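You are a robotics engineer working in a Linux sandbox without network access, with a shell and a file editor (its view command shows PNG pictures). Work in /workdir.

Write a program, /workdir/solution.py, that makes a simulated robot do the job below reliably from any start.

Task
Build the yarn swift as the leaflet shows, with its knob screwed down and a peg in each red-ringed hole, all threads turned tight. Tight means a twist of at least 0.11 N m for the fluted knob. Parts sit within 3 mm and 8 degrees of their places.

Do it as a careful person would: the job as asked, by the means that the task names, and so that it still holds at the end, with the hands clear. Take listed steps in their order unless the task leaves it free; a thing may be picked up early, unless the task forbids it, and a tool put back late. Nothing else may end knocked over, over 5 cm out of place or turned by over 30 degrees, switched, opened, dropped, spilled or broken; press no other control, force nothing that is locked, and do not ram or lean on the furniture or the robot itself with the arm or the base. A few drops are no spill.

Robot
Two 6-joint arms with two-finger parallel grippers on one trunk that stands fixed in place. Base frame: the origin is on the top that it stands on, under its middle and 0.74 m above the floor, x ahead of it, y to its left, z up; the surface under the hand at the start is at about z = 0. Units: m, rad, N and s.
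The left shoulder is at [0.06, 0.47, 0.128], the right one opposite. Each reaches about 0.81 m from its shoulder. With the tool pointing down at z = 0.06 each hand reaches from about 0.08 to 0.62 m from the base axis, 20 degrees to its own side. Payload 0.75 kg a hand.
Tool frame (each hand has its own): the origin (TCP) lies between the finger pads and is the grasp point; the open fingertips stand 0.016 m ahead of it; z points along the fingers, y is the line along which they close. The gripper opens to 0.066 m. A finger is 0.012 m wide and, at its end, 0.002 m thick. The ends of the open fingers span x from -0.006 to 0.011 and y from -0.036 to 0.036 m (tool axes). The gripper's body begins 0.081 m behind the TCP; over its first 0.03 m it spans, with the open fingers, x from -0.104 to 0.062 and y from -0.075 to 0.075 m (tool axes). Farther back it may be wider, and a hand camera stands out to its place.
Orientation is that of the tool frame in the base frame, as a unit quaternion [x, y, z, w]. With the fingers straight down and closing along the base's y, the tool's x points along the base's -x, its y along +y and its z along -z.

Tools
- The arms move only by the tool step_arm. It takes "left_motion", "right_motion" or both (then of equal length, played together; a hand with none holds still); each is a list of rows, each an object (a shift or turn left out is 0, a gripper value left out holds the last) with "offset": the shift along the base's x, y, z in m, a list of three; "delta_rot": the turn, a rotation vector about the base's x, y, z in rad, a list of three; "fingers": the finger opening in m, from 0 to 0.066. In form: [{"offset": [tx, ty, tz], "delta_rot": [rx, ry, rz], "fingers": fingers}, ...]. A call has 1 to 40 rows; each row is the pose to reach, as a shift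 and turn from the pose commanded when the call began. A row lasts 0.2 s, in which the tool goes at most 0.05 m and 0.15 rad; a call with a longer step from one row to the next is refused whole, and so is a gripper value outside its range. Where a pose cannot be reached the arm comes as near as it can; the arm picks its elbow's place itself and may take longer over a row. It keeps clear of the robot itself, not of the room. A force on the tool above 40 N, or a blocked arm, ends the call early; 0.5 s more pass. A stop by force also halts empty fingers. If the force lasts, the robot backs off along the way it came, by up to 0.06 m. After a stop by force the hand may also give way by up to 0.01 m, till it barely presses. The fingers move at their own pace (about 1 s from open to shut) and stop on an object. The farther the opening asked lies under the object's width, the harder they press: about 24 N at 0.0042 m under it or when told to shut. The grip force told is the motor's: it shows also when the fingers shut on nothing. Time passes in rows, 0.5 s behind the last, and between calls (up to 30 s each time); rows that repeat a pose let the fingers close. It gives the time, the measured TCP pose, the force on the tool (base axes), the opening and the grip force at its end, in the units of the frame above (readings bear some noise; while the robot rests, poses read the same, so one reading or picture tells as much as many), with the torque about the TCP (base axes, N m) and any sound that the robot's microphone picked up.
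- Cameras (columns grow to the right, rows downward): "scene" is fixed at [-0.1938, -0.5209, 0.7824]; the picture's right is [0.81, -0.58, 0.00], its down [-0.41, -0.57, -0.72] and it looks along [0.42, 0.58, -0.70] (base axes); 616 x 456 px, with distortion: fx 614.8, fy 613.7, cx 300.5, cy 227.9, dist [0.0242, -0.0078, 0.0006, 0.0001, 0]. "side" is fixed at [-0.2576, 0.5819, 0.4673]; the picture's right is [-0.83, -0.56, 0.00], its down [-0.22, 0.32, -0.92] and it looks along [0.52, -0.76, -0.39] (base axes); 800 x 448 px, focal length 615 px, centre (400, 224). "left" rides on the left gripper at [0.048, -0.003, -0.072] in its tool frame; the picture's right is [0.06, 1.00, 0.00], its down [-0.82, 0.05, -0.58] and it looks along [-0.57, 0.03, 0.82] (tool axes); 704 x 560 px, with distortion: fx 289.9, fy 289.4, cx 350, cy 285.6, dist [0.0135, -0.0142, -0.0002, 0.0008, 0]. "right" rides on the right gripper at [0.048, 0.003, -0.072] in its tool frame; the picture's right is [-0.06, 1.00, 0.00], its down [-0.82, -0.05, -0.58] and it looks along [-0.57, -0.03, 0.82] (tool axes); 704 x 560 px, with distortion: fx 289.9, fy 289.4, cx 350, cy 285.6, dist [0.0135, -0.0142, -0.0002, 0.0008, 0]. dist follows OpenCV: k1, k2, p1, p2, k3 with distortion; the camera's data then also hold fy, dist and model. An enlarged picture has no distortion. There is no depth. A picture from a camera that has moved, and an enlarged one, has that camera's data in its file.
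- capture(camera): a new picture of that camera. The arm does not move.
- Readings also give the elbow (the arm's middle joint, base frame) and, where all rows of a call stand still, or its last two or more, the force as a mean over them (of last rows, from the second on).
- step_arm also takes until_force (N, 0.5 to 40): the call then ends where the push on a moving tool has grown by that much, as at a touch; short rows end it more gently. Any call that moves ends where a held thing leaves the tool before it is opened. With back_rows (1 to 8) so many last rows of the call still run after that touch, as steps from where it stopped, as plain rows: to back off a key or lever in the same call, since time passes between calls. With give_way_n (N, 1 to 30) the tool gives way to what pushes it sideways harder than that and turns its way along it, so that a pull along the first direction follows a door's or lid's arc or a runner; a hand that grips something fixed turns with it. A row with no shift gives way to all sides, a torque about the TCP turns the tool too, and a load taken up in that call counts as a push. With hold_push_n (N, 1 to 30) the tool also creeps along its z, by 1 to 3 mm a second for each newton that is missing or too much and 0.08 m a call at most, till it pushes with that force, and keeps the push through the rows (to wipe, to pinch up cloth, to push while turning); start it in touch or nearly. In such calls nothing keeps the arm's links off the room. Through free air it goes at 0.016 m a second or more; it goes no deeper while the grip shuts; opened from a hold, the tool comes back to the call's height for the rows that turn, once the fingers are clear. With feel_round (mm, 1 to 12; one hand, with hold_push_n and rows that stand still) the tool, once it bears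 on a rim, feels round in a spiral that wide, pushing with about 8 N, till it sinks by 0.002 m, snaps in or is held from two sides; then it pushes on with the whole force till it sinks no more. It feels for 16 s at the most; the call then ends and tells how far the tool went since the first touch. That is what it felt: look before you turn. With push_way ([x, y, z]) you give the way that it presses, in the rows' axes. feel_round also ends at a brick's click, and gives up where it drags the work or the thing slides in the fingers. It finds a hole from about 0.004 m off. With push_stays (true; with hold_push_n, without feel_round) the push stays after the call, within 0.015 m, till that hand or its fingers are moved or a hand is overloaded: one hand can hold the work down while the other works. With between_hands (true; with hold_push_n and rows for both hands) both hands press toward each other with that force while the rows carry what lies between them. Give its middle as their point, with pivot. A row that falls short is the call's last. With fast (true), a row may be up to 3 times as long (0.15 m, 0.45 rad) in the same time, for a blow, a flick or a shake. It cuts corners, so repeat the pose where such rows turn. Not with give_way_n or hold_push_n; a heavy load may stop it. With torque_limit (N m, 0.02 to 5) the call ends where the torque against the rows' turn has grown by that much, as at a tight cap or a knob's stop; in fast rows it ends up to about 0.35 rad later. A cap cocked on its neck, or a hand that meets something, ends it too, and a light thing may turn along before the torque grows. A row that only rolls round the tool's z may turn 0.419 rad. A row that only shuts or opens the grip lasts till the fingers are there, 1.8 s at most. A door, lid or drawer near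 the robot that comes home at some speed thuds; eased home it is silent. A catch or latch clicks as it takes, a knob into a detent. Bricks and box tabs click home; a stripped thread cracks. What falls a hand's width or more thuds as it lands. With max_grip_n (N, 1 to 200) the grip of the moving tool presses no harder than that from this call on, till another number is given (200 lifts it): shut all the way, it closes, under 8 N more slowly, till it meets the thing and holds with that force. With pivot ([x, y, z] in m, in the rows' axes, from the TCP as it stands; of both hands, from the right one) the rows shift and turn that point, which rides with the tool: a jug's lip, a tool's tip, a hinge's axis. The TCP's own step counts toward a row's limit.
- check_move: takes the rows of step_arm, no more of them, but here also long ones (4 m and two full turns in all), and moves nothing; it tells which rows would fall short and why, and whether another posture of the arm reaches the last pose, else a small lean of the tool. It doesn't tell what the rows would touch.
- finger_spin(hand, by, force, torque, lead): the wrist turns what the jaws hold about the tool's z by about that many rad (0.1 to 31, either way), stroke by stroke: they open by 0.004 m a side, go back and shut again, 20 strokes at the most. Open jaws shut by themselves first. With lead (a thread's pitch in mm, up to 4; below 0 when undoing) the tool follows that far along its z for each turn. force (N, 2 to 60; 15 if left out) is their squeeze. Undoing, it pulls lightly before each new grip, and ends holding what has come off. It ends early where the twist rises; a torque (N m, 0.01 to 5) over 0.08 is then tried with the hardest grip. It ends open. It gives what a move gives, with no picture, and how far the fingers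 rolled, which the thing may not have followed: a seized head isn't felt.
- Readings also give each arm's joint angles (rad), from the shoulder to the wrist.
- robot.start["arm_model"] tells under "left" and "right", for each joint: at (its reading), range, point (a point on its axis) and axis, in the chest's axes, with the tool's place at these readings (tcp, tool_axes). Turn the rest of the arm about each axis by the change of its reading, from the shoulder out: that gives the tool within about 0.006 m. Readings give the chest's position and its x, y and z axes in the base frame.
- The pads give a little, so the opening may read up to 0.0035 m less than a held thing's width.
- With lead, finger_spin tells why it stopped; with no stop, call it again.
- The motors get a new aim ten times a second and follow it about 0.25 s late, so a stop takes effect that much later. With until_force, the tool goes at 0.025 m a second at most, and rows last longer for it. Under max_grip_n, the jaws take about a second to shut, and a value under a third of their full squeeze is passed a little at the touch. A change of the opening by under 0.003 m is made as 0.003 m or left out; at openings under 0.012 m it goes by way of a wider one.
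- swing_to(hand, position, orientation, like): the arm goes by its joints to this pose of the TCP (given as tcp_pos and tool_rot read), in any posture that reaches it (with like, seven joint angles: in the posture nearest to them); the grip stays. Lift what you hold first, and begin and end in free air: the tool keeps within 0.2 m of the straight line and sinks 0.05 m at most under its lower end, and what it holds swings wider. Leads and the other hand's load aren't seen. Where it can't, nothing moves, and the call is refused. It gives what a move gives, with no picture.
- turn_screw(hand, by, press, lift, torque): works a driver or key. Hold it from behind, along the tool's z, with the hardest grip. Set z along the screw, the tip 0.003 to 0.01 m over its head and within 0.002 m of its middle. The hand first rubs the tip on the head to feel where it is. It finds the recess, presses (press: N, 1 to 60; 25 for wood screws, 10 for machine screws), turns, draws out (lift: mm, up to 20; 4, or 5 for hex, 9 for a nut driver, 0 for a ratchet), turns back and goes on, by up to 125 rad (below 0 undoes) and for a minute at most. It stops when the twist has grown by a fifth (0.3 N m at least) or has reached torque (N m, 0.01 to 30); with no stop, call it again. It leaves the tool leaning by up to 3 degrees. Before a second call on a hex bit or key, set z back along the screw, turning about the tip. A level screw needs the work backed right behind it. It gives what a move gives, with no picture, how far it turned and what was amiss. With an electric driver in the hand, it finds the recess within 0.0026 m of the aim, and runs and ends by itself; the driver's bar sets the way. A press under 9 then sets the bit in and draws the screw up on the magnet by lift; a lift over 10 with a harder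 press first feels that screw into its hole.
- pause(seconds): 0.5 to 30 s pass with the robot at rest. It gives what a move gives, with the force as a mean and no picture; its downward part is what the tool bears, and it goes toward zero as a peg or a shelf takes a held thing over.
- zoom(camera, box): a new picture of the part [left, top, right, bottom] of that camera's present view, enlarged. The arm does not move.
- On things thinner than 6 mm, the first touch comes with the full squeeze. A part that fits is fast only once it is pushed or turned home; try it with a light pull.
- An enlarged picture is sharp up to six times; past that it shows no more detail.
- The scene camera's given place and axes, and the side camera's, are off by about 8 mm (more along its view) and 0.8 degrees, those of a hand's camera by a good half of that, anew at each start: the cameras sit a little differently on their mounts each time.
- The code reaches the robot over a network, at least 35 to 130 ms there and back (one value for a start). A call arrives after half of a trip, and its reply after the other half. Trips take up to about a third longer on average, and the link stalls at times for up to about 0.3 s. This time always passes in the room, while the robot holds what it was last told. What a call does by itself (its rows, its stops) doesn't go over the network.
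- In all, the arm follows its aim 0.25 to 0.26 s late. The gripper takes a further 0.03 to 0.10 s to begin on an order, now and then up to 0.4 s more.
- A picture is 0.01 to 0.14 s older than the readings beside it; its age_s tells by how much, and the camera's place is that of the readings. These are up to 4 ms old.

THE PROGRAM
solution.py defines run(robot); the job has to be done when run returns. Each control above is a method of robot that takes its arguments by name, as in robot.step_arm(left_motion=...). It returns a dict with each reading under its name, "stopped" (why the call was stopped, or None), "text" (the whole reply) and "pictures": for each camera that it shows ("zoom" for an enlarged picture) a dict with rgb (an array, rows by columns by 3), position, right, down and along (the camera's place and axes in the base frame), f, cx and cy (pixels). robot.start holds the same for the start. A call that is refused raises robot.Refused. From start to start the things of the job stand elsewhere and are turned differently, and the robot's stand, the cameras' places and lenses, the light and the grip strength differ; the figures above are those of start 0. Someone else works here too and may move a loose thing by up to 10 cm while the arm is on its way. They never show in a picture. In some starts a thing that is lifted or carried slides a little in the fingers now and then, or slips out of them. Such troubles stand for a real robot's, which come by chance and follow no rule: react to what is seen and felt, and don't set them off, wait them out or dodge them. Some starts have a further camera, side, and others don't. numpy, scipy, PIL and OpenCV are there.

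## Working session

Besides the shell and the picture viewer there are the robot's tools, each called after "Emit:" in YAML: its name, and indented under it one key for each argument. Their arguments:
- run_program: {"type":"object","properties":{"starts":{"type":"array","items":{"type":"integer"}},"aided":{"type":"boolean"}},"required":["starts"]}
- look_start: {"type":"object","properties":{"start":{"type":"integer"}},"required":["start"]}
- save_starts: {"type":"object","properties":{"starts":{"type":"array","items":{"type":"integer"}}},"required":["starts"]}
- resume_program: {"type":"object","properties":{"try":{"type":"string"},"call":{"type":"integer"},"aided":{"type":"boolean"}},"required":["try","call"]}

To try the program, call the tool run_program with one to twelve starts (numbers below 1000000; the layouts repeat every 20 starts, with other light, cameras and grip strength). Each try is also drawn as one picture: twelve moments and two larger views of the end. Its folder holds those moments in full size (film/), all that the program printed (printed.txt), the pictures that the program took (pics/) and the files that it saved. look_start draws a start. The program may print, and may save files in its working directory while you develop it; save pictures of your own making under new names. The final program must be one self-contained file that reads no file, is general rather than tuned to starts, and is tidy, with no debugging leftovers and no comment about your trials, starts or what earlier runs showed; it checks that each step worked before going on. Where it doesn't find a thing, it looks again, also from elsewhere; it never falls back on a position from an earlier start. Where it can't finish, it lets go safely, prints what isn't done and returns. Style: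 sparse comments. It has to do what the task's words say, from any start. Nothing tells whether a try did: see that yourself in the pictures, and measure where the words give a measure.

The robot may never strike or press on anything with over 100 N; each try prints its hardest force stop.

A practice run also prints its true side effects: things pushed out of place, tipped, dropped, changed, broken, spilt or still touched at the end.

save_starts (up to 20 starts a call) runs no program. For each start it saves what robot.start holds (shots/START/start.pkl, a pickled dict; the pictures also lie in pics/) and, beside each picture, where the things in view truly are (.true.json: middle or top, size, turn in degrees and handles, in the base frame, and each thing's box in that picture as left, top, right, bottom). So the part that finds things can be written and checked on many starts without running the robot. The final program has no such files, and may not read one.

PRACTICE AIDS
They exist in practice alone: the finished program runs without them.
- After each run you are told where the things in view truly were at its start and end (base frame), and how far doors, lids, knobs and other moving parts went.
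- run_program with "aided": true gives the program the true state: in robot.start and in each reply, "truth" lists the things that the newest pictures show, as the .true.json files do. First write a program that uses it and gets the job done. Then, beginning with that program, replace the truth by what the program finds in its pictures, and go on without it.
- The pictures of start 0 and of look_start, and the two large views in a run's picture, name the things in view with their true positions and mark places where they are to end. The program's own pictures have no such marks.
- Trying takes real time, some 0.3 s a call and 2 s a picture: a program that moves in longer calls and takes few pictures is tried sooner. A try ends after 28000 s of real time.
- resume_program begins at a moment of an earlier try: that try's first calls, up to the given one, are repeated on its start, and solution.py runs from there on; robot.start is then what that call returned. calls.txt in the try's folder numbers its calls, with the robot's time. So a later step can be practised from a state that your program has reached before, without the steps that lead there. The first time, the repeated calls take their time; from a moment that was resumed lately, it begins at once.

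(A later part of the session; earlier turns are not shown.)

```bash
cd /workdir; cat src/a_geom.py src/b_shape.py src/c_parts.py
```

```text
import math
from collections import namedtuple
from contextlib import contextmanager
from itertools import permutations, product

import cv2
import numpy as np
from scipy import ndimage
from scipy.optimize import linprog
from scipy.spatial import ConvexHull
from scipy.spatial.transform import Rotation

MM = 1e-3
DEG = math.pi / 180
EX, EY, EZ = np.eye(3)


# ---------------------------------------------------------------- geometry

def norm(v):
    return float(np.linalg.norm(v))


def unit(v):
    v = np.asarray(v, float)
    return v / max(norm(v), 1e-12)


def wrap(angle, period=2 * math.pi):
    return (angle + period / 2) % period - period / 2


def heading(angle):
    return np.array([math.cos(angle), math.sin(angle), 0.0])


def rot(w):
    return cv2.Rodrigues(np.array(w, float))[0]


def rotvec(R):
    w = 0.5 * np.array([R[2, 1] - R[1, 2], R[0, 2] - R[2, 0], R[1, 0] - R[0, 1]])
    s, c = norm(w), 0.5 * (R[0, 0] + R[1, 1] + R[2, 2] - 1)
    if c < -0.9:
        return Rotation.from_matrix(R).as_rotvec()
    return w * (math.atan2(s, c) / s if s > 1e-12 else 1.0)


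def rot_between(a, b):
    axis = np.cross(a, b)
    return rot(unit(axis) * math.atan2(norm(axis), np.dot(a, b)))


def pose(p=(0, 0, 0), R=None):
    T = np.eye(4)
    T[:3, 3] = p
    if R is not None:
        T[:3, :3] = R
    return T


def flat_pose(p, yaw=0.0):
    return pose(p, rot(EZ * yaw))


def inv(T):
    return np.linalg.inv(T)


def apply(T, P):
    return np.asarray(P, float) @ T[:3, :3].T + T[:3, 3]


def moved(T, d):
    """T shifted by d[:3] and turned by d[3:] about its own origin, in the outer axes."""
    return pose(T[:3, 3] + d[:3], rot(d[3:]) @ T[:3, :3])


def shifted(T, d):
    return pose(T[:3, 3] + d, T[:3, :3])


def gap(A, B):
    """The d with moved(B, d) == A."""
    return np.r_[A[:3, 3] - B[:3, 3], rotvec(A[:3, :3] @ B[:3, :3].T)]


def yaw_of(T):
    return math.atan2(T[1, 0], T[0, 0])


def tilt_of(T):
    return math.acos(np.clip(T[2, 2], -1, 1))


def turn_about(axis, a, b):
    """The angle that turns a toward b about the axis."""
    return math.atan2(np.linalg.det([axis, a, b]), a @ b - (a @ axis) * (b @ axis))


class Chain:
    """Kinematics of one arm: shoulder yaw and pitch, elbow, and a wrist whose three axes meet."""
    JOINTS = [0, 1, 3, 4, 5, 6]

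    def __init__(self, model, chest):
        pick = lambda key: np.array(model[key], float)[self.JOINTS]
        self.q0, self.limits = pick('at'), pick('range')
        self.points = pick('point') + chest
        self.axes = np.array([unit(a) for a in pick('axis')])
        u, _, vt = np.linalg.svd(np.array(model['tool_axes'], float).T)
        self.tool = pose(np.array(model['tcp']) + chest, u @ vt)
        self.sense = np.sign(self.axes[5] @ self.tool[:3, 2])
        self.shoulder, elbow, wrist = self.points[[1, 2, 4]]
        self.wrist = apply(inv(self.tool), wrist)
        self.lengths = norm(elbow - self.shoulder), norm(wrist - elbow)
        self.straight = self.q0[2] - turn_about(self.axes[2], elbow - self.shoulder, wrist - elbow)

    def frames(self, q):
        R, p = np.eye(3), np.zeros(3)
        points, axes = np.empty((6, 3)), np.empty((6, 3))
        for i in range(6):
            points[i], axes[i] = R @ self.points[i] + p, R @ self.axes[i]
            R = R @ rot(self.axes[i] * (q[i] - self.q0[i]))
            p = points[i] - R @ self.points[i]
        return pose(p, R) @ self.tool, points, axes

    def forward(self, q):
        return self.frames(q)[0]

    def jacobian(self, q):
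        T, points, axes = self.frames(q)
        return T, np.vstack([np.cross(axes, T[:3, 3] - points).T, axes.T])

    def stretch(self, T):
        return norm(apply(T, self.wrist) - self.shoulder)

    def inverse(self, goal):
        """Joint angles for this pose with the elbow up, or None."""
        a, b = self.lengths
        reach = apply(goal, self.wrist) - self.shoulder
        cosine = (reach @ reach - a * a - b * b) / (2 * a * b)
        if abs(cosine) > 0.999:
            return None
        q = self.q0.copy()
        q[2] = self.straight + math.acos(cosine)
        q[0] += turn_about(self.axes[0], self.points[4] - self.shoulder, reach)
        _, points, axes = self.frames(q)
        q[1] += turn_about(axes[1], points[4] - self.shoulder, reach)
        for joint, column in ((3, 2), (4, 2), (5, 0)):
            T, _, axes = self.frames(q)
            q[joint] = wrap(q[joint] + turn_about(axes[joint], T[:3, column], goal[:3, column]))
        return self.polish(goal, q)

    def polish(self, goal, q):
        T, J = self.jacobian(q)
        return q + np.linalg.solve(J.T @ J + 1e-6 * np.eye(6), J.T @ gap(goal, T))
from a_geom import *


# ---------------------------------------------------------------- shapes

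class Shape:
    """Convex solids, which hide things, and the edges that show in a picture. Built in mm."""

    def __init__(self):
        self.solids, self.lines, self.circles, self.walls = [], [], [], []

    def box(self, low, high, edges=True):
        low, high = np.array(low) * MM, np.array(high) * MM
        self.solids.append(np.vstack([np.c_[np.eye(3), high], np.c_[-np.eye(3), -low]]))
        if edges:
            self.outline([(x, y, high[2] / MM) for x, y in self.corners(low / MM, high / MM)])
            self.outline([(x, y, low[2] / MM) for x, y in self.corners(low / MM, high / MM)])
            for x, y in self.corners(low / MM, high / MM):
                self.line((x, y, low[2] / MM), (x, y, high[2] / MM))
        return self

    def hull(self, points):
        planes = ConvexHull(np.array(points) * MM).equations * [1, 1, 1, -1]
        self.solids.append(np.unique(planes.round(7), axis=0))
        return self

    @staticmethod
    def corners(low, high):
        return [(low[0], low[1]), (high[0], low[1]), (high[0], high[1]), (low[0], high[1])]

    def line(self, a, b, density=1.0):
        self.lines.append((np.array(a) * MM, np.array(b) * MM, density))
        return self

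    def outline(self, points, density=1.0):
        for a, b in zip(points, points[1:] + points[:1]):
            self.line(a, b, density)
        return self

    def circle(self, centre, radius, density=1.0):
        self.circles.append((np.array(centre) * MM, radius * MM, density))
        return self

    def lathe(self, profile, density=1.0):
        """A turned body about z; the profile lists (radius, height) upward."""
        angle = np.arange(14) * 2 * math.pi / 14
        for (r0, z0), (r1, z1) in zip(profile, profile[1:]):
            if z1 > z0:
                nr, nz = unit([z1 - z0, r0 - r1])
                self.walls.append((r0 * MM, z0 * MM, r1 * MM, z1 * MM, nr, nz, density))
                reach = (nr * r0 * math.cos(math.pi / 14) + nz * z0) * MM
                sides = np.c_[nr * np.cos(angle), nr * np.sin(angle), [nz] * 14, [reach] * 14]
                self.solids.append(np.vstack([sides, [0, 0, 1, z1 * MM], [0, 0, -1, -z0 * MM]]))
        return self

    def edges(self, eye, spacing):
        """Points on the edges as seen from the eye, their tangents and the numbers of their curves."""
        lines = list(self.lines)
        for r0, z0, r1, z1, nr, nz, density in self.walls:
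            c = (nr * r0 + nz * (z0 - eye[2])) / (nr * math.hypot(eye[0], eye[1]) + 1e-9)
            for side in (-1, 1):
                out = heading(math.atan2(eye[1], eye[0]) + side * math.acos(np.clip(c, -1, 1)))
                lines.append((r0 * out + z0 * EZ, r1 * out + z1 * EZ, density * (abs(c) < 0.95)))
        points, tangents, curves = [], [], []
        for k, (a, b, density) in enumerate(lines):
            n = int(norm(b - a) * density / spacing + 0.5)
            points.append(a + np.outer((np.arange(n) + 0.5) / max(n, 1), b - a))
            tangents.append(np.tile(unit(b - a), (n, 1)))
            curves.append(np.full(n, k))
        for k, (centre, radius, density) in enumerate(self.circles):
            n = max(8, int(2 * math.pi * radius * density / spacing))
            t = (np.arange(n) + 0.5) * 2 * math.pi / n
            points.append(centre + radius * np.c_[np.cos(t), np.sin(t), 0 * t])
            tangents.append(np.c_[-np.sin(t), np.cos(t), 0 * t])
            curves.append(np.full(n, len(lines) + k))
        return np.vstack(points), np.vstack(tangents), np.concatenate(curves)

    def hides(self, points, eye, margin=-0.15 * MM):
        hidden = np.zeros(len(points), bool)
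        for planes in self.solids:
            room = planes[:, 3] + margin - points @ planes[:, :3].T
            rate = (eye - points) @ planes[:, :3].T
            t = room / np.where(np.abs(rate) < 1e-12, 1e-12, rate)
            enter = np.where(rate <= -1e-12, t, 0).max(1)
            leave = np.where(rate > -1e-12, t, 1).min(1)
            hidden |= np.maximum(enter, 0) < np.minimum(leave, 1)
        return hidden

    def top(self, T, points):
        """Standing at T, how high it reaches over each of these places; 0 beside it."""
        highest = np.zeros(len(points))
        for planes in self.solids:
            normals = planes[:, :3] @ T[:3, :3].T
            rate = np.where(np.abs(normals[:, 2]) < 1e-9, 1e-9, normals[:, 2])
            z = (planes[:, 3] + normals @ T[:3, 3] - points[:, :2] @ normals[:, :2].T) / rate
            high, low = np.where(rate > 0, z, np.inf).min(1), np.where(rate < 0, z, -np.inf).max(1)
            highest = np.maximum(highest, np.where(high > low, high, 0))
        return highest

    def distance(self, points):
        """A lower bound on each point's distance from the solids."""
        return np.min([(points @ s[:, :3].T - s[:, 3]).max(1) for s in self.solids], axis=0)


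class Picture:
    def __init__(self, data):
        self.rgb = np.ascontiguousarray(data['rgb'][:, :, :3])
        self.height, self.width = self.rgb.shape[:2]
        self.f = np.array([data['f'], data.get('fy', data['f'])])
        self.centre = np.array([data['cx'], data['cy']]) - 0.5
        self.dist = np.array(data['dist'], float) if data.get('dist') is not None else np.zeros(5)
        u, _, vt = np.linalg.svd(np.array([data['right'], data['down'], data['along']], float).T)
        self.given = pose(data['position'], u @ vt)
        self.pose = self.given
        self.cache = {}

    def pixels(self, P):
        """Where points given in the camera's frame show; far outside for those out of view."""
        z = np.maximum(P[..., 2], 1e-4)
        x, y = P[..., 0] / z, P[..., 1] / z
        r2 = np.minimum(x * x + y * y, 3.0)
        k1, k2, p1, p2, k3 = self.dist
        k = 1 + r2 * (k1 + r2 * (k2 + r2 * k3))
        xc, yc = np.clip(x, -2, 2), np.clip(y, -2, 2)
        u = x * k + 2 * p1 * xc * yc + p2 * (r2 + 2 * xc * xc)
        v = y * k + p1 * (r2 + 2 * yc * yc) + 2 * p2 * xc * yc
        return np.stack([u, v], -1) * self.f + self.centre

    def project(self, P):
        return self.pixels(apply(inv(self.pose), P))

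    def inside(self, uv, border=3):
        return ((uv[..., 0] > border) & (uv[..., 0] < self.width - 1 - border) &
                (uv[..., 1] > border) & (uv[..., 1] < self.height - 1 - border))

    def smooth(self, sigma):
        if sigma not in self.cache:
            self.cache[sigma] = cv2.GaussianBlur(self.rgb.astype(np.float32), (0, 0), sigma)
        return self.cache[sigma]

    def sample(self, uv, sigma=0.8):
        uv = uv.astype(np.float32)
        return cv2.remap(self.smooth(sigma), uv[..., 0], uv[..., 1], cv2.INTER_LINEAR,
                         borderMode=cv2.BORDER_REPLICATE)

    def find_edges(self, uv, normal, step):
        """Along each normal: the offset of the likeliest edge in pixels, its strength, and whether glare may hide it."""
        along = np.c_[-normal[:, 1], normal[:, 0]]
        s = np.arange(-9, 10) * step * 0.6
        grid = (uv[:, None, None] + s[None, :, None, None] * normal[:, None, None] +
                (np.array([-1.2, 0, 1.2]) * step)[None, None, :, None] * along[:, None, None])
        colour = self.sample(grid.reshape(len(uv), -1, 2), 0.7 * step).reshape(len(uv), -1, 3, 3).mean(2)
        level = colour.mean((1, 2))[:, None] + 30
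        change = colour[:, 2:] - colour[:, :-2]
        grey = change.mean(2, keepdims=True)
        g = np.linalg.norm(grey + 2.0 * (change - grey), axis=2) / level
        a, b, c = g[:, :-2], g[:, 1:-1], g[:, 2:]
        offset = s[2:-2] + 0.3 * step * (a - c) / np.minimum(a - 2 * b + c, -1e-9) * ((b > a) & (b >= c))
        strength = np.where((b > a) & (b >= c), b / (b + 0.08), 0)
        best = np.argmax(strength * np.exp(-0.5 * (offset / (2.5 * step)) ** 2), axis=1)
        rows = np.arange(len(uv))
        return offset[rows, best], strength[rows, best], colour[:, 5:-5].max(2).min(1) > 240

    def edge_maps(self, blur):
        """At half size."""
        if 'edges' not in self.cache:
            self.cache['edges'] = edge_channels(cv2.resize(self.smooth(0.8), None, fx=0.5, fy=0.5, interpolation=cv2.INTER_AREA))
        if ('edges', blur) not in self.cache:
            self.cache['edges', blur] = soften(self.cache['edges'], blur)
        return self.cache['edges', blur]


def edge_channels(image):
    """For eight directions: how strong an edge of that direction is at each pixel."""
    grey = image.mean(2, keepdims=True)
    image = grey + 2.0 * (image - grey)
    gx, gy = (cv2.Sobel(image, -1, *d, scale=0.25) for d in ((1, 0), (0, 1)))
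    xx, yy, xy = (gx * gx).sum(2), (gy * gy).sum(2), (gx * gy).sum(2)
    size = np.sqrt(xx + yy) / (cv2.blur(grey, (7, 7)) + 30)
    size = size ** 2 / (size ** 2 + 0.2 ** 2)
    double = np.arctan2(2 * xy, xx - yy)
    return [size * np.maximum(np.cos(double - k * math.pi / 4), 0) ** 3 for k in range(8)]


def soften(channels, blur):
    reach = np.ones((2 * int(blur / 4) + 1,) * 2, np.uint8)
    maps = [cv2.GaussianBlur(cv2.dilate(m.astype(np.float32), reach), (0, 0), 0.3 + blur / 4) for m in channels]
    maps = np.array([m - 0.6 * cv2.blur(m, (int(11 + 3 * blur),) * 2) for m in maps])
    maps[:, [0, -1]] = maps[:, :, [0, -1]] = 0.05
    return maps


def direction_of(du, dv):
    return np.round(np.arctan2(dv, du) * 8 / math.pi).astype(int) % 8
from b_shape import *

# ---------------------------------------------------------------- the kit (origins at the middle of the underside)

FELT_Z = 9 * MM
HUB_TOP, SPINDLE_TOP = 34 * MM, 70 * MM
WASHER_HEIGHT, BAR_HEIGHT, KNOB_HEIGHT, STUB, PEG_HEIGHT = 8 * MM, 16 * MM, 21 * MM, 14 * MM, 104 * MM
RING_AT, OTHER_HOLES = 125 * MM, (95 * MM, 155 * MM)
BAR_SEAT = HUB_TOP + WASHER_HEIGHT
KNOB_SEAT = BAR_SEAT + BAR_HEIGHT
BOARD_REACH = np.array([165, 260]) * MM
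HOLDERS = np.array([(x, y, 11) for y in (230, -230) for x in (-55, 35)]) * MM


def base_shape():
    shape = Shape().lathe([(70, 0), (70, 18), (64, 24), (22, 24), (17, 34)])
    shape.lathe([(4, 34), (4, 69), (3, 70)], 2)
    for r, z, density in ((70, 10, 0.5), (70, 18, 1), (64, 24, 1), (22, 24, 1), (17, 34, 1), (3, 70, 2)):
        shape.circle((0, 0, z), r, density)
    return shape


def washer_shape():
    shape = Shape().lathe([(15, 0), (15, 8)])
    return shape.circle((0, 0, 8), 15).circle((0, 0, 0), 15, 0.5).circle((0, 0, 8), 4.5, 2)


def bar_shape(notch_up):
    notch, top = 13.6, 15.8
    plain, cut = (0.2, top) if notch_up else (top, 0.2)
    shape = Shape().box((-175, -13, 0.2), (-notch, 13, top), False).box((notch, -13, 0.2), (175, 13, top), False)
    shape.box((-20, -13, min(plain, 8)), (20, 13, max(plain, 8)), False)
    side = [(-175, plain), (175, plain), (175, cut), (notch, cut), (notch, 8), (-notch, 8), (-notch, cut), (-175, cut)]
    for (x0, z0), (x1, z1) in zip(side, side[1:] + side[:1]):
        for y in (-13, 13):
            shape.line((x0, y, z0), (x1, y, z1), 0.5 if abs(x1 - x0) > 50 else 1.5)
        shape.line((x0, -13, z0), (x0, 13, z0), 1.5)
    shape.circle((0, 0, 8 if notch_up else top), 4.6, 2)
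    for end in (-1, 1):
        for x, z, r in ((95, top, 4.9), (155, top, 4.9), (125, 16.3, 10.4), (125, 16.3, 5.75)):
            shape.circle((end * x, 0, z), r, 1.5)
    return shape


def knob_shape():
    shape = Shape().lathe([(12, 0), (17, 4), (17, 14)], 0.5).lathe([(16.5, 14), (16.5, 16.6), (14.9, 19.2)], 0.5)
    return shape.circle((0, 0, 19.2), 14.9, 1.2).circle((0, 0, 16.6), 16.5).circle((0, 0, 4), 17, 0.8)


def peg_shape():
    shape = Shape().lathe([(4.3, 0), (4.3, 14)])
    shape.lathe([(9.5, 14), (9.5, 17.3), (7, 21.5), (7, 89), (9, 94), (9, 99), (5, 104)])
    for z, r, density in ((104, 5, 1), (99, 9, 0.5), (94, 9, 0.5), (17.3, 9.5, 0.7), (14, 9.5, 0.7)):
        shape.circle((0, 0, z), r, density)
    return shape


def board_shape():
    shape = Shape().box((-165, -260, 0), (165, 260, 8), False)
    shape.outline([(x, y, 8.7) for x, y in Shape.corners((-161, -256), (161, 256))], 0.5)
    for x, y, _ in HOLDERS / MM:
        shape.box((x - 14.9, y - 14.9, 9), (x + 14.9, y + 14.9, 24.9))
    return shape


def fingers_shape(opening):
    """In the tool's frame."""
    shape = Shape()
    for side in (-1, 1):
        at = lambda x, y, z: (x + 3, side * (y + opening / 2 / MM - 0.15), z)
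        shape.line(at(5.1, 0, 16), at(-5.1, 0, 16), 3)
        shape.line(at(5.1, 1.1, 16), at(13.2, 19.4, -24)).line(at(-5.1, 0, 16), at(-19.4, 4.1, -24))
        shape.hull([at(*p) for p in ((5.1, 0, 16), (-5.1, 0, 16), (5.1, 1.1, 16), (-5.1, 1.1, 16), (13.2, 19.4, -24),
                                     (13.2, 4.1, -24), (-19.4, 4.1, -24), (-19.4, 19.4, -24))])
        shape.hull([at(x, y, z) for x, z in ((9, -24), (-20, -24), (20, -40), (-28, -42), (24, -56), (-24, -75))
                    for y in (4, 30)])
    return shape


BASE, WASHER, KNOB, PEG, BOARD = base_shape(), washer_shape(), knob_shape(), peg_shape(), board_shape()
BROWN, PALE = bar_shape(True), bar_shape(False)
```

```bash
cd /workdir; cat src/d_fit.py src/e_hand.py
```

```text
from c_parts import *


# ---------------------------------------------------------------- fitting shapes to pictures

def spread(shift, turn, axes=None, lever=(0, 0, 0)):
    """How far a pose may be off: mm and degrees along the given axes, turning about origin + lever."""
    R = np.eye(3) if axes is None else axes[:3, :3]
    S = np.zeros((6, 6))
    S[:3, :3] = R * (np.ones(3) * shift * MM)
    S[3:, 3:] = R * (np.ones(3) * turn * DEG)
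    S[:3, 3:] = np.cross(lever, S[3:, 3:].T).T
    return S


class Item:
    """A shape in a fit. One that rides is fixed to the camera; one that is unseen only hides others."""

    def __init__(self, shape, T, loose=None, rides=False, unseen=False, parent=None):
        self.shape, self.T, self.rides, self.unseen, self.parent = shape, T, rides, unseen, parent
        self.loose = np.zeros((6, 6)) if loose is None else loose
        self.support, self.shown, self.off = 0.0, 0, np.zeros(6)

    @property
    def lineage(self):
        return [self] + (self.parent.lineage if self.parent else [])

    @property
    def found(self):
        return self.support > 0.45 and self.shown > 25

    @property
    def missing(self):
        return self.support < 0.3 and self.shown > 40


class Fit:
    """Moves one camera and some items, each within its spread, onto the edges in that camera's pictures."""

    def __init__(self, pictures, items, camera_loose=None):
        self.pictures, self.items = pictures, items
        self.camera = pictures[0].pose
        self.camera_loose = np.zeros((6, 6)) if camera_loose is None else camera_loose
        self.state = np.zeros(6 + 6 * len(items))
        self.rng = np.random.default_rng(0)
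        self.covariance = np.eye(len(self.state))

    def visible(self, picture, item, spacing):
        eye = apply(inv(item.T), self.camera[:3, 3])
        points, tangents, _ = item.shape.edges(eye, spacing * max(norm(eye), 0.08) / picture.f[0])
        points, tangents = apply(item.T, points), tangents @ item.T[:3, :3].T
        keep = picture.inside(picture.project(points))
        for other in self.items:
            if keep.any():
                back = inv(other.T)
                keep[keep] = ~other.shape.hides(apply(back, points[keep]), apply(back, self.camera[:3, 3]),
                                                -0.15 * MM if other is item else 0.3 * MM)
        return points[keep], tangents[keep]

    def samples(self, picture, spacing, chosen=None):
        """Pixels, normals, groups (two an item: edges across and along it) and derivatives by the state."""
        picture.pose = self.camera
        parts = []
        for k, item in enumerate(self.items):
            if item.unseen or (chosen is not None and item not in chosen):
                continue
            P, tangents = self.visible(picture, item, spacing)
            local = apply(inv(self.camera), P)
            by_point = np.zeros((len(P), 2, 3))
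            by_point[:, [0, 1], [0, 1]] = 1
            by_point[:, :, 2] = -local[:, :2] / local[:, 2:]
            by_point = (by_point * picture.f[:, None] / local[:, 2, None, None]) @ self.camera[:3, :3].T
            about = lambda T: np.concatenate([by_point, np.cross((P - T[:3, 3])[:, None], by_point)], axis=2)
            J = np.zeros((len(P), 2, len(self.state)))
            for mover in item.lineage:
                i = 6 + 6 * self.items.index(mover)
                J[:, :, i:i + 6] = about(mover.T) @ mover.loose
            if not item.rides:
                J[:, :, :6] = -about(self.camera) @ self.camera_loose
            t = np.einsum('nij,nj->ni', by_point, tangents)
            normal = np.c_[-t[:, 1], t[:, 0]] / (np.linalg.norm(t, axis=1)[:, None] + 1e-9)
            parts.append((picture.pixels(local), normal, 2 * k + (np.abs(tangents @ item.T[:3, 0]) > 0.8), J))
        return [np.concatenate(column) for column in zip(*parts)]

    def advance(self, d):
        self.state += d
        camera = moved(self.camera, self.camera_loose @ d[:6])
        own = {item: moved(item.T, item.loose @ d[6 + 6 * k:12 + 6 * k]) @ inv(item.T)
               for k, item in enumerate(self.items)}
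        for k, item in enumerate(self.items):
            for mover in item.lineage:
                item.T = own[mover] @ item.T
            if item.rides:
                item.T = camera @ inv(self.camera) @ item.T
            item.off = self.state[6 + 6 * k:12 + 6 * k]
        self.camera = camera
        for picture in self.pictures:
            picture.pose = camera

    def search(self, item=None, by=None, rounds=2):
        """Coarse search over one item's spread, or the camera's, judged by the edges of the items in by."""
        by = by or ([item] if item else [i for i in self.items if not i.rides])
        first = 6 + 6 * self.items.index(item) if item else 0
        span = slice(first, first + 6)
        picture, limit = self.pictures[0], 60.0
        for _ in range(rounds):
            uv, normal, _, J = self.samples(picture, 5, by)
            if len(uv) < 10:
                return self
            pick = self.rng.permutation(len(uv))[:260]
            uv, normal, J = uv[pick], normal[pick], J[pick][:, :, span]
            way = direction_of(*normal.T)
            stiffness = np.einsum('nia,nib->ab', J, J) / len(uv)
            reach = min(limit, math.sqrt(np.linalg.eigvalsh(stiffness)[-1]) + 1e-3)
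            best, scale = np.zeros((1, 6)), (1e3 if limit == 60.0 else reach)
            for blur in [b for b in (16, 8, 4, 2) if b <= max(reach / 2, 2)] + [1]:
                root = np.linalg.cholesky(np.linalg.inv(np.eye(6) / 1.4 + stiffness / scale ** 2))
                count = 5000 if len(best) == 1 else 2000
                tries = np.vstack([best, best[np.arange(count) % len(best)] + self.rng.normal(size=(count, 6)) @ root.T])
                maps = picture.edge_maps(blur)
                u, v = (np.clip((uv[:, i] + 0.5 + tries @ J[:, i].T) / 2, 0, maps.shape[2 - i] - 1).astype(np.int32)
                        for i in (0, 1))
                score = maps[way, v, u].mean(1) - 0.002 * ((tries + self.state[span]) ** 2).sum(1)
                best, scale = tries[np.argsort(-score)[:40]], 0.7 * blur
            d = np.zeros(len(self.state))
            d[span] = best[0]
            self.advance(d)
            limit = 8.0
        return self

    def refine(self, steps=(2.5, 1.6, 1, 1)):
        for step in steps:
            rows = []
            for picture in self.pictures:
                uv, normal, group, J = self.samples(picture, 5)
                if len(uv):
                    rows.append((*picture.find_edges(uv, normal, step), group, np.einsum('ni,nia->na', normal, J)))
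            if not rows:
                return self
            offset, strength, glare, group, J = (np.concatenate(column) for column in zip(*rows))
            d = np.zeros(len(self.state))
            for _ in range(6):
                weight = strength ** 2 / (1 + ((offset - J @ d) / (0.9 * step)) ** 2) ** 2 / step ** 2
                information = J.T @ (J * weight[:, None]) + np.eye(len(d))
                d = np.linalg.solve(information, J.T @ (weight * offset) - self.state)
            self.advance(d)
        self.covariance = np.linalg.inv(information)
        good = (strength > 0.4) & (np.abs(offset - J @ d) < 1.2 * step)
        counts = np.where(glare & ~good, 0.3, 1.0)
        for k, item in enumerate(self.items):
            parts = [group == 2 * k, group == 2 * k + 1, group // 2 == k]
            if not item.unseen:
                item.shown = int(parts[2].sum())
                item.support = min((good[part].sum() / counts[part].sum() for part in parts
                                    if part.sum() >= min(20, item.shown) > 0), default=0.0)
        return self

    @property
    def support(self):
        return sum(item.support * item.shown for item in self.items) / (sum(item.shown for item in self.items) + 1)

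    def camera_covariance(self):
        return self.camera_loose @ self.covariance[:6, :6] @ self.camera_loose.T
from d_fit import *

# ---------------------------------------------------------------- one arm

DOWN = np.diag([-1.0, 1.0, -1.0])
OPEN = 66 * MM
TIP = np.array([3, 0, 16]) * MM


class Trouble(Exception):
    """A step went wrong and has to be taken up again."""


def between(A, B, s, yaw=None):
    """The pose a share s of the way from A to B, turning by yaw about the vertical."""
    turn = B[:3, :3] @ A[:3, :3].T
    if yaw is None:
        yaw = math.atan2(turn[1, 0] - turn[0, 1], turn[0, 0] + turn[1, 1])
    lean = rotvec(rot(-EZ * yaw) @ turn)
    return pose(A[:3, 3] + s * (B[:3, 3] - A[:3, 3]), rot(EZ * yaw * s) @ rot(lean * s) @ A[:3, :3])


def sweep(A, B, pace=25 * MM, yaw=None):
    """Poses from A to B, one for each row, easing in and out."""
    turn = 2 * norm(gap(between(A, B, 0.5, yaw), A)[3:])
    rows = int(1.3 * max(norm(B[:3, 3] - A[:3, 3]) / pace, turn / 0.1)) + 2
    shares = np.arange(1, rows + 1) / rows
    return [between(A, B, s - 0.3 * math.sin(2 * math.pi * s) / (2 * math.pi), yaw) for s in shares]


class Hand:
    """Poses are true poses of the tool: the readings, corrected by what the hand's camera has shown."""
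    FRICTION = np.array([5.3, 8.5, 9.1, 2.4, 2.5, 6.5]) * 1e-3
    SAG = np.array([0, 34, 35, 50, 30, 0]) * 1e-3
    DOUBT = np.r_[[0.03] * 6, 0.018, 0.018, 0.003, 0.004, 0.004, 0.02]

    def __init__(self, robot, name):
        self.robot, self.name, self.side = robot, name, 1 if name == 'left' else -1
        self.chain = Chain(robot.start['arm_model'][name], np.array(robot.start['chest position']))
        self.offsets, self.covariance = np.zeros(12), np.diag(self.DOUBT ** 2)
        self.sightings, self.rest, self.rest_at = [], np.zeros(6), np.zeros(6)
        self.held, self.grip, self.was_stopped = None, None, True
        self.read(robot.start)
        self.command, self.drag, self.trim = self.reading, np.zeros(6), np.zeros(6)
        self.aim = self.q
        picture = Picture(robot.start['pictures'][name])
        picture.pose = inv(self.reading) @ picture.given
        fingers = Item(fingers_shape(self.width), np.eye(4))
        self.mount = Fit([picture], [fingers], spread(4, 0.35)).search().refine().camera

    def read(self, reply):
        own = lambda key: reply[f'{self.name}_{key}']
        self.reading = pose(own('tcp_pos'), Rotation.from_quat(own('tool_rot')).as_matrix())
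        self.q = self.chain.polish(self.reading, np.array(own('joint angles'))[Chain.JOINTS])
        self.width, self.twist = own('gripper_width'), own('torque')[2]
        return reply

    @property
    def pose(self):
        return self.true(self.q)

    def modelled(self, q):
        """The pose by the joint offsets and the stand's offset, and its derivative by these."""
        T, J = self.chain.jacobian(q + self.offsets[:6])
        T = pose(self.offsets[6:9], rot(self.offsets[9:])) @ T
        by_stand = np.eye(6)
        by_stand[:3, 3:] = np.cross(np.eye(3), T[:3, 3]).T
        return T, np.c_[J, by_stand]

    def nearby(self, q):
        return self.rest * math.exp(-0.5 * norm((q - self.rest_at) / [0.3, 0.4, 0.5, 1, 1, 2]) ** 2)

    def true(self, q):
        return moved(self.modelled(q)[0], self.nearby(q))

    def solve(self, T):
        """The joint readings at which the tool truly has this pose, or None."""
        stand = inv(pose(self.offsets[6:9], rot(self.offsets[9:])))
        q = self.chain.inverse(stand @ T)
        if q is None:
            return None
        q = self.chain.polish(stand @ moved(T, -self.nearby(q - self.offsets[:6])), q) - self.offsets[:6]
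        low, high = self.chain.limits.T
        if q[2] < self.chain.straight + 0.14 or np.any(q < low + 0.05) or np.any(q > high - 0.05):
            return None
        return q

    def learn(self, T, covariance):
        """Takes in that the tool was seen at T."""
        self.sightings = self.sightings[-24:] + [(self.q, T, covariance)]
        self.refit()

    def refit(self):
        for _ in range(2):
            information = np.diag(self.DOUBT ** -2.0)
            pull = -information @ self.offsets
            for q, seen, unsure in self.sightings:
                model, H = self.modelled(q)
                weight = np.linalg.inv(unsure + H[:, :6] @ H[:, :6].T * 0.004 ** 2 + np.diag([1e-6] * 3 + [1e-5] * 3))
                information += H.T @ weight @ H
                pull += H.T @ weight @ gap(seen, model)
            self.covariance = np.linalg.inv(information)
            self.offsets = self.offsets + self.covariance @ pull
        for q, seen, _ in self.sightings[-1:]:
            self.rest, self.rest_at = gap(seen, self.modelled(q)[0]), q

    def camera_spread(self):
        T, H = self.modelled(self.q)
        tool = H @ self.covariance @ H.T + np.diag([2 * MM] * 3 + [0.4 * DEG] * 3) ** 2
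        lever = np.eye(6)
        lever[:3, 3:] = np.cross(np.eye(3), T[:3, :3] @ self.mount[:3, 3]).T
        return lever @ np.linalg.cholesky(tool)

    def picture(self):
        picture = Picture(self.robot.capture(camera=self.name)['pictures'][self.name])
        picture.pose = self.pose @ self.mount
        return picture

    def fingers(self):
        return Item(fingers_shape(self.width), self.pose, rides=True, unseen=True)

    def sag(self, q):
        T, points, axes = self.chain.frames(q)
        return self.SAG * np.cross(axes, np.array([points[4]] * 3 + [T[:3, 3]] * 3) - points)[:, 2]

    def lead(self, q):
        """The pose to command so that the soft joints come to q."""
        self.drag = np.clip(self.drag + (q - self.aim) / 0.002, -1, 1)
        self.aim = q
        return self.chain.forward(q + self.sag(q) + self.FRICTION * self.drag + self.trim)

    def play(self, commands, **options):
        fingers = {'fingers': options.pop('fingers')} if 'fingers' in options else {}
        for first in range(0, len(commands), 40):
            part = commands[first:first + 40]
            rows = [{'offset': d[:3].tolist(), 'delta_rot': d[3:].tolist(), **fingers}
                    for d in (gap(T, self.command) for T in part)]
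            reply = self.read(self.robot.step_arm(**{self.name + '_motion': rows}, **options))
            if reply['stopped']:
                self.aim, self.drag, self.trim = self.q, np.zeros(6), np.zeros(6)
                self.command, self.was_stopped = self.lead(self.q), True
                raise Trouble(reply['stopped'])
            self.command = part[-1]

    def follow(self, poses, **options):
        joints = [self.solve(T) for T in poses]
        if any(q is None for q in joints):
            raise Trouble('out of reach')
        self.play([self.lead(q) for q in joints + joints[-1:]], **options)

    @property
    def aimed(self):
        return self.true(self.aim)

    def go(self, T, pace=20 * MM, **options):
        self.follow(sweep(self.aimed, T, pace), **options)

    def swing(self, T):
        """Goes to a pose in the readings' terms; the command is then known exactly."""
        q = self.chain.inverse(T)
        self.read(self.robot.swing_to(hand=self.name, position=T[:3, 3].tolist(), like=np.insert(q, 2, 0).tolist(),
                                      orientation=Rotation.from_matrix(T[:3, :3]).as_quat().tolist()))
        self.command, self.aim, self.drag, self.trim = T, self.q, np.zeros(6), np.zeros(6)
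        self.was_stopped = False

    @property
    def rolled(self):
        return self.aim[5] * self.chain.sense

    def holds(self, thing):
        return abs(self.width - thing.width + 1.5 * MM) < 4 * MM

    def roll(self, angle, drop=0.0, step=0.13, **options):
        """Turns the wrist clockwise, as seen from behind, while the tool sinks by drop."""
        start, d = self.aim, np.linalg.solve(self.chain.jacobian(self.aim)[1], np.r_[0, 0, -drop, 0, 0, 0])
        d[5], rows = angle * self.chain.sense, int(abs(angle) / step) + 1
        self.play([self.lead(start + d * min(k / rows, 1)) for k in range(1, rows + 2)], **options)

    def set_fingers(self, opening, **options):
        self.play([self.command] * 2, fingers=opening, **options)
```

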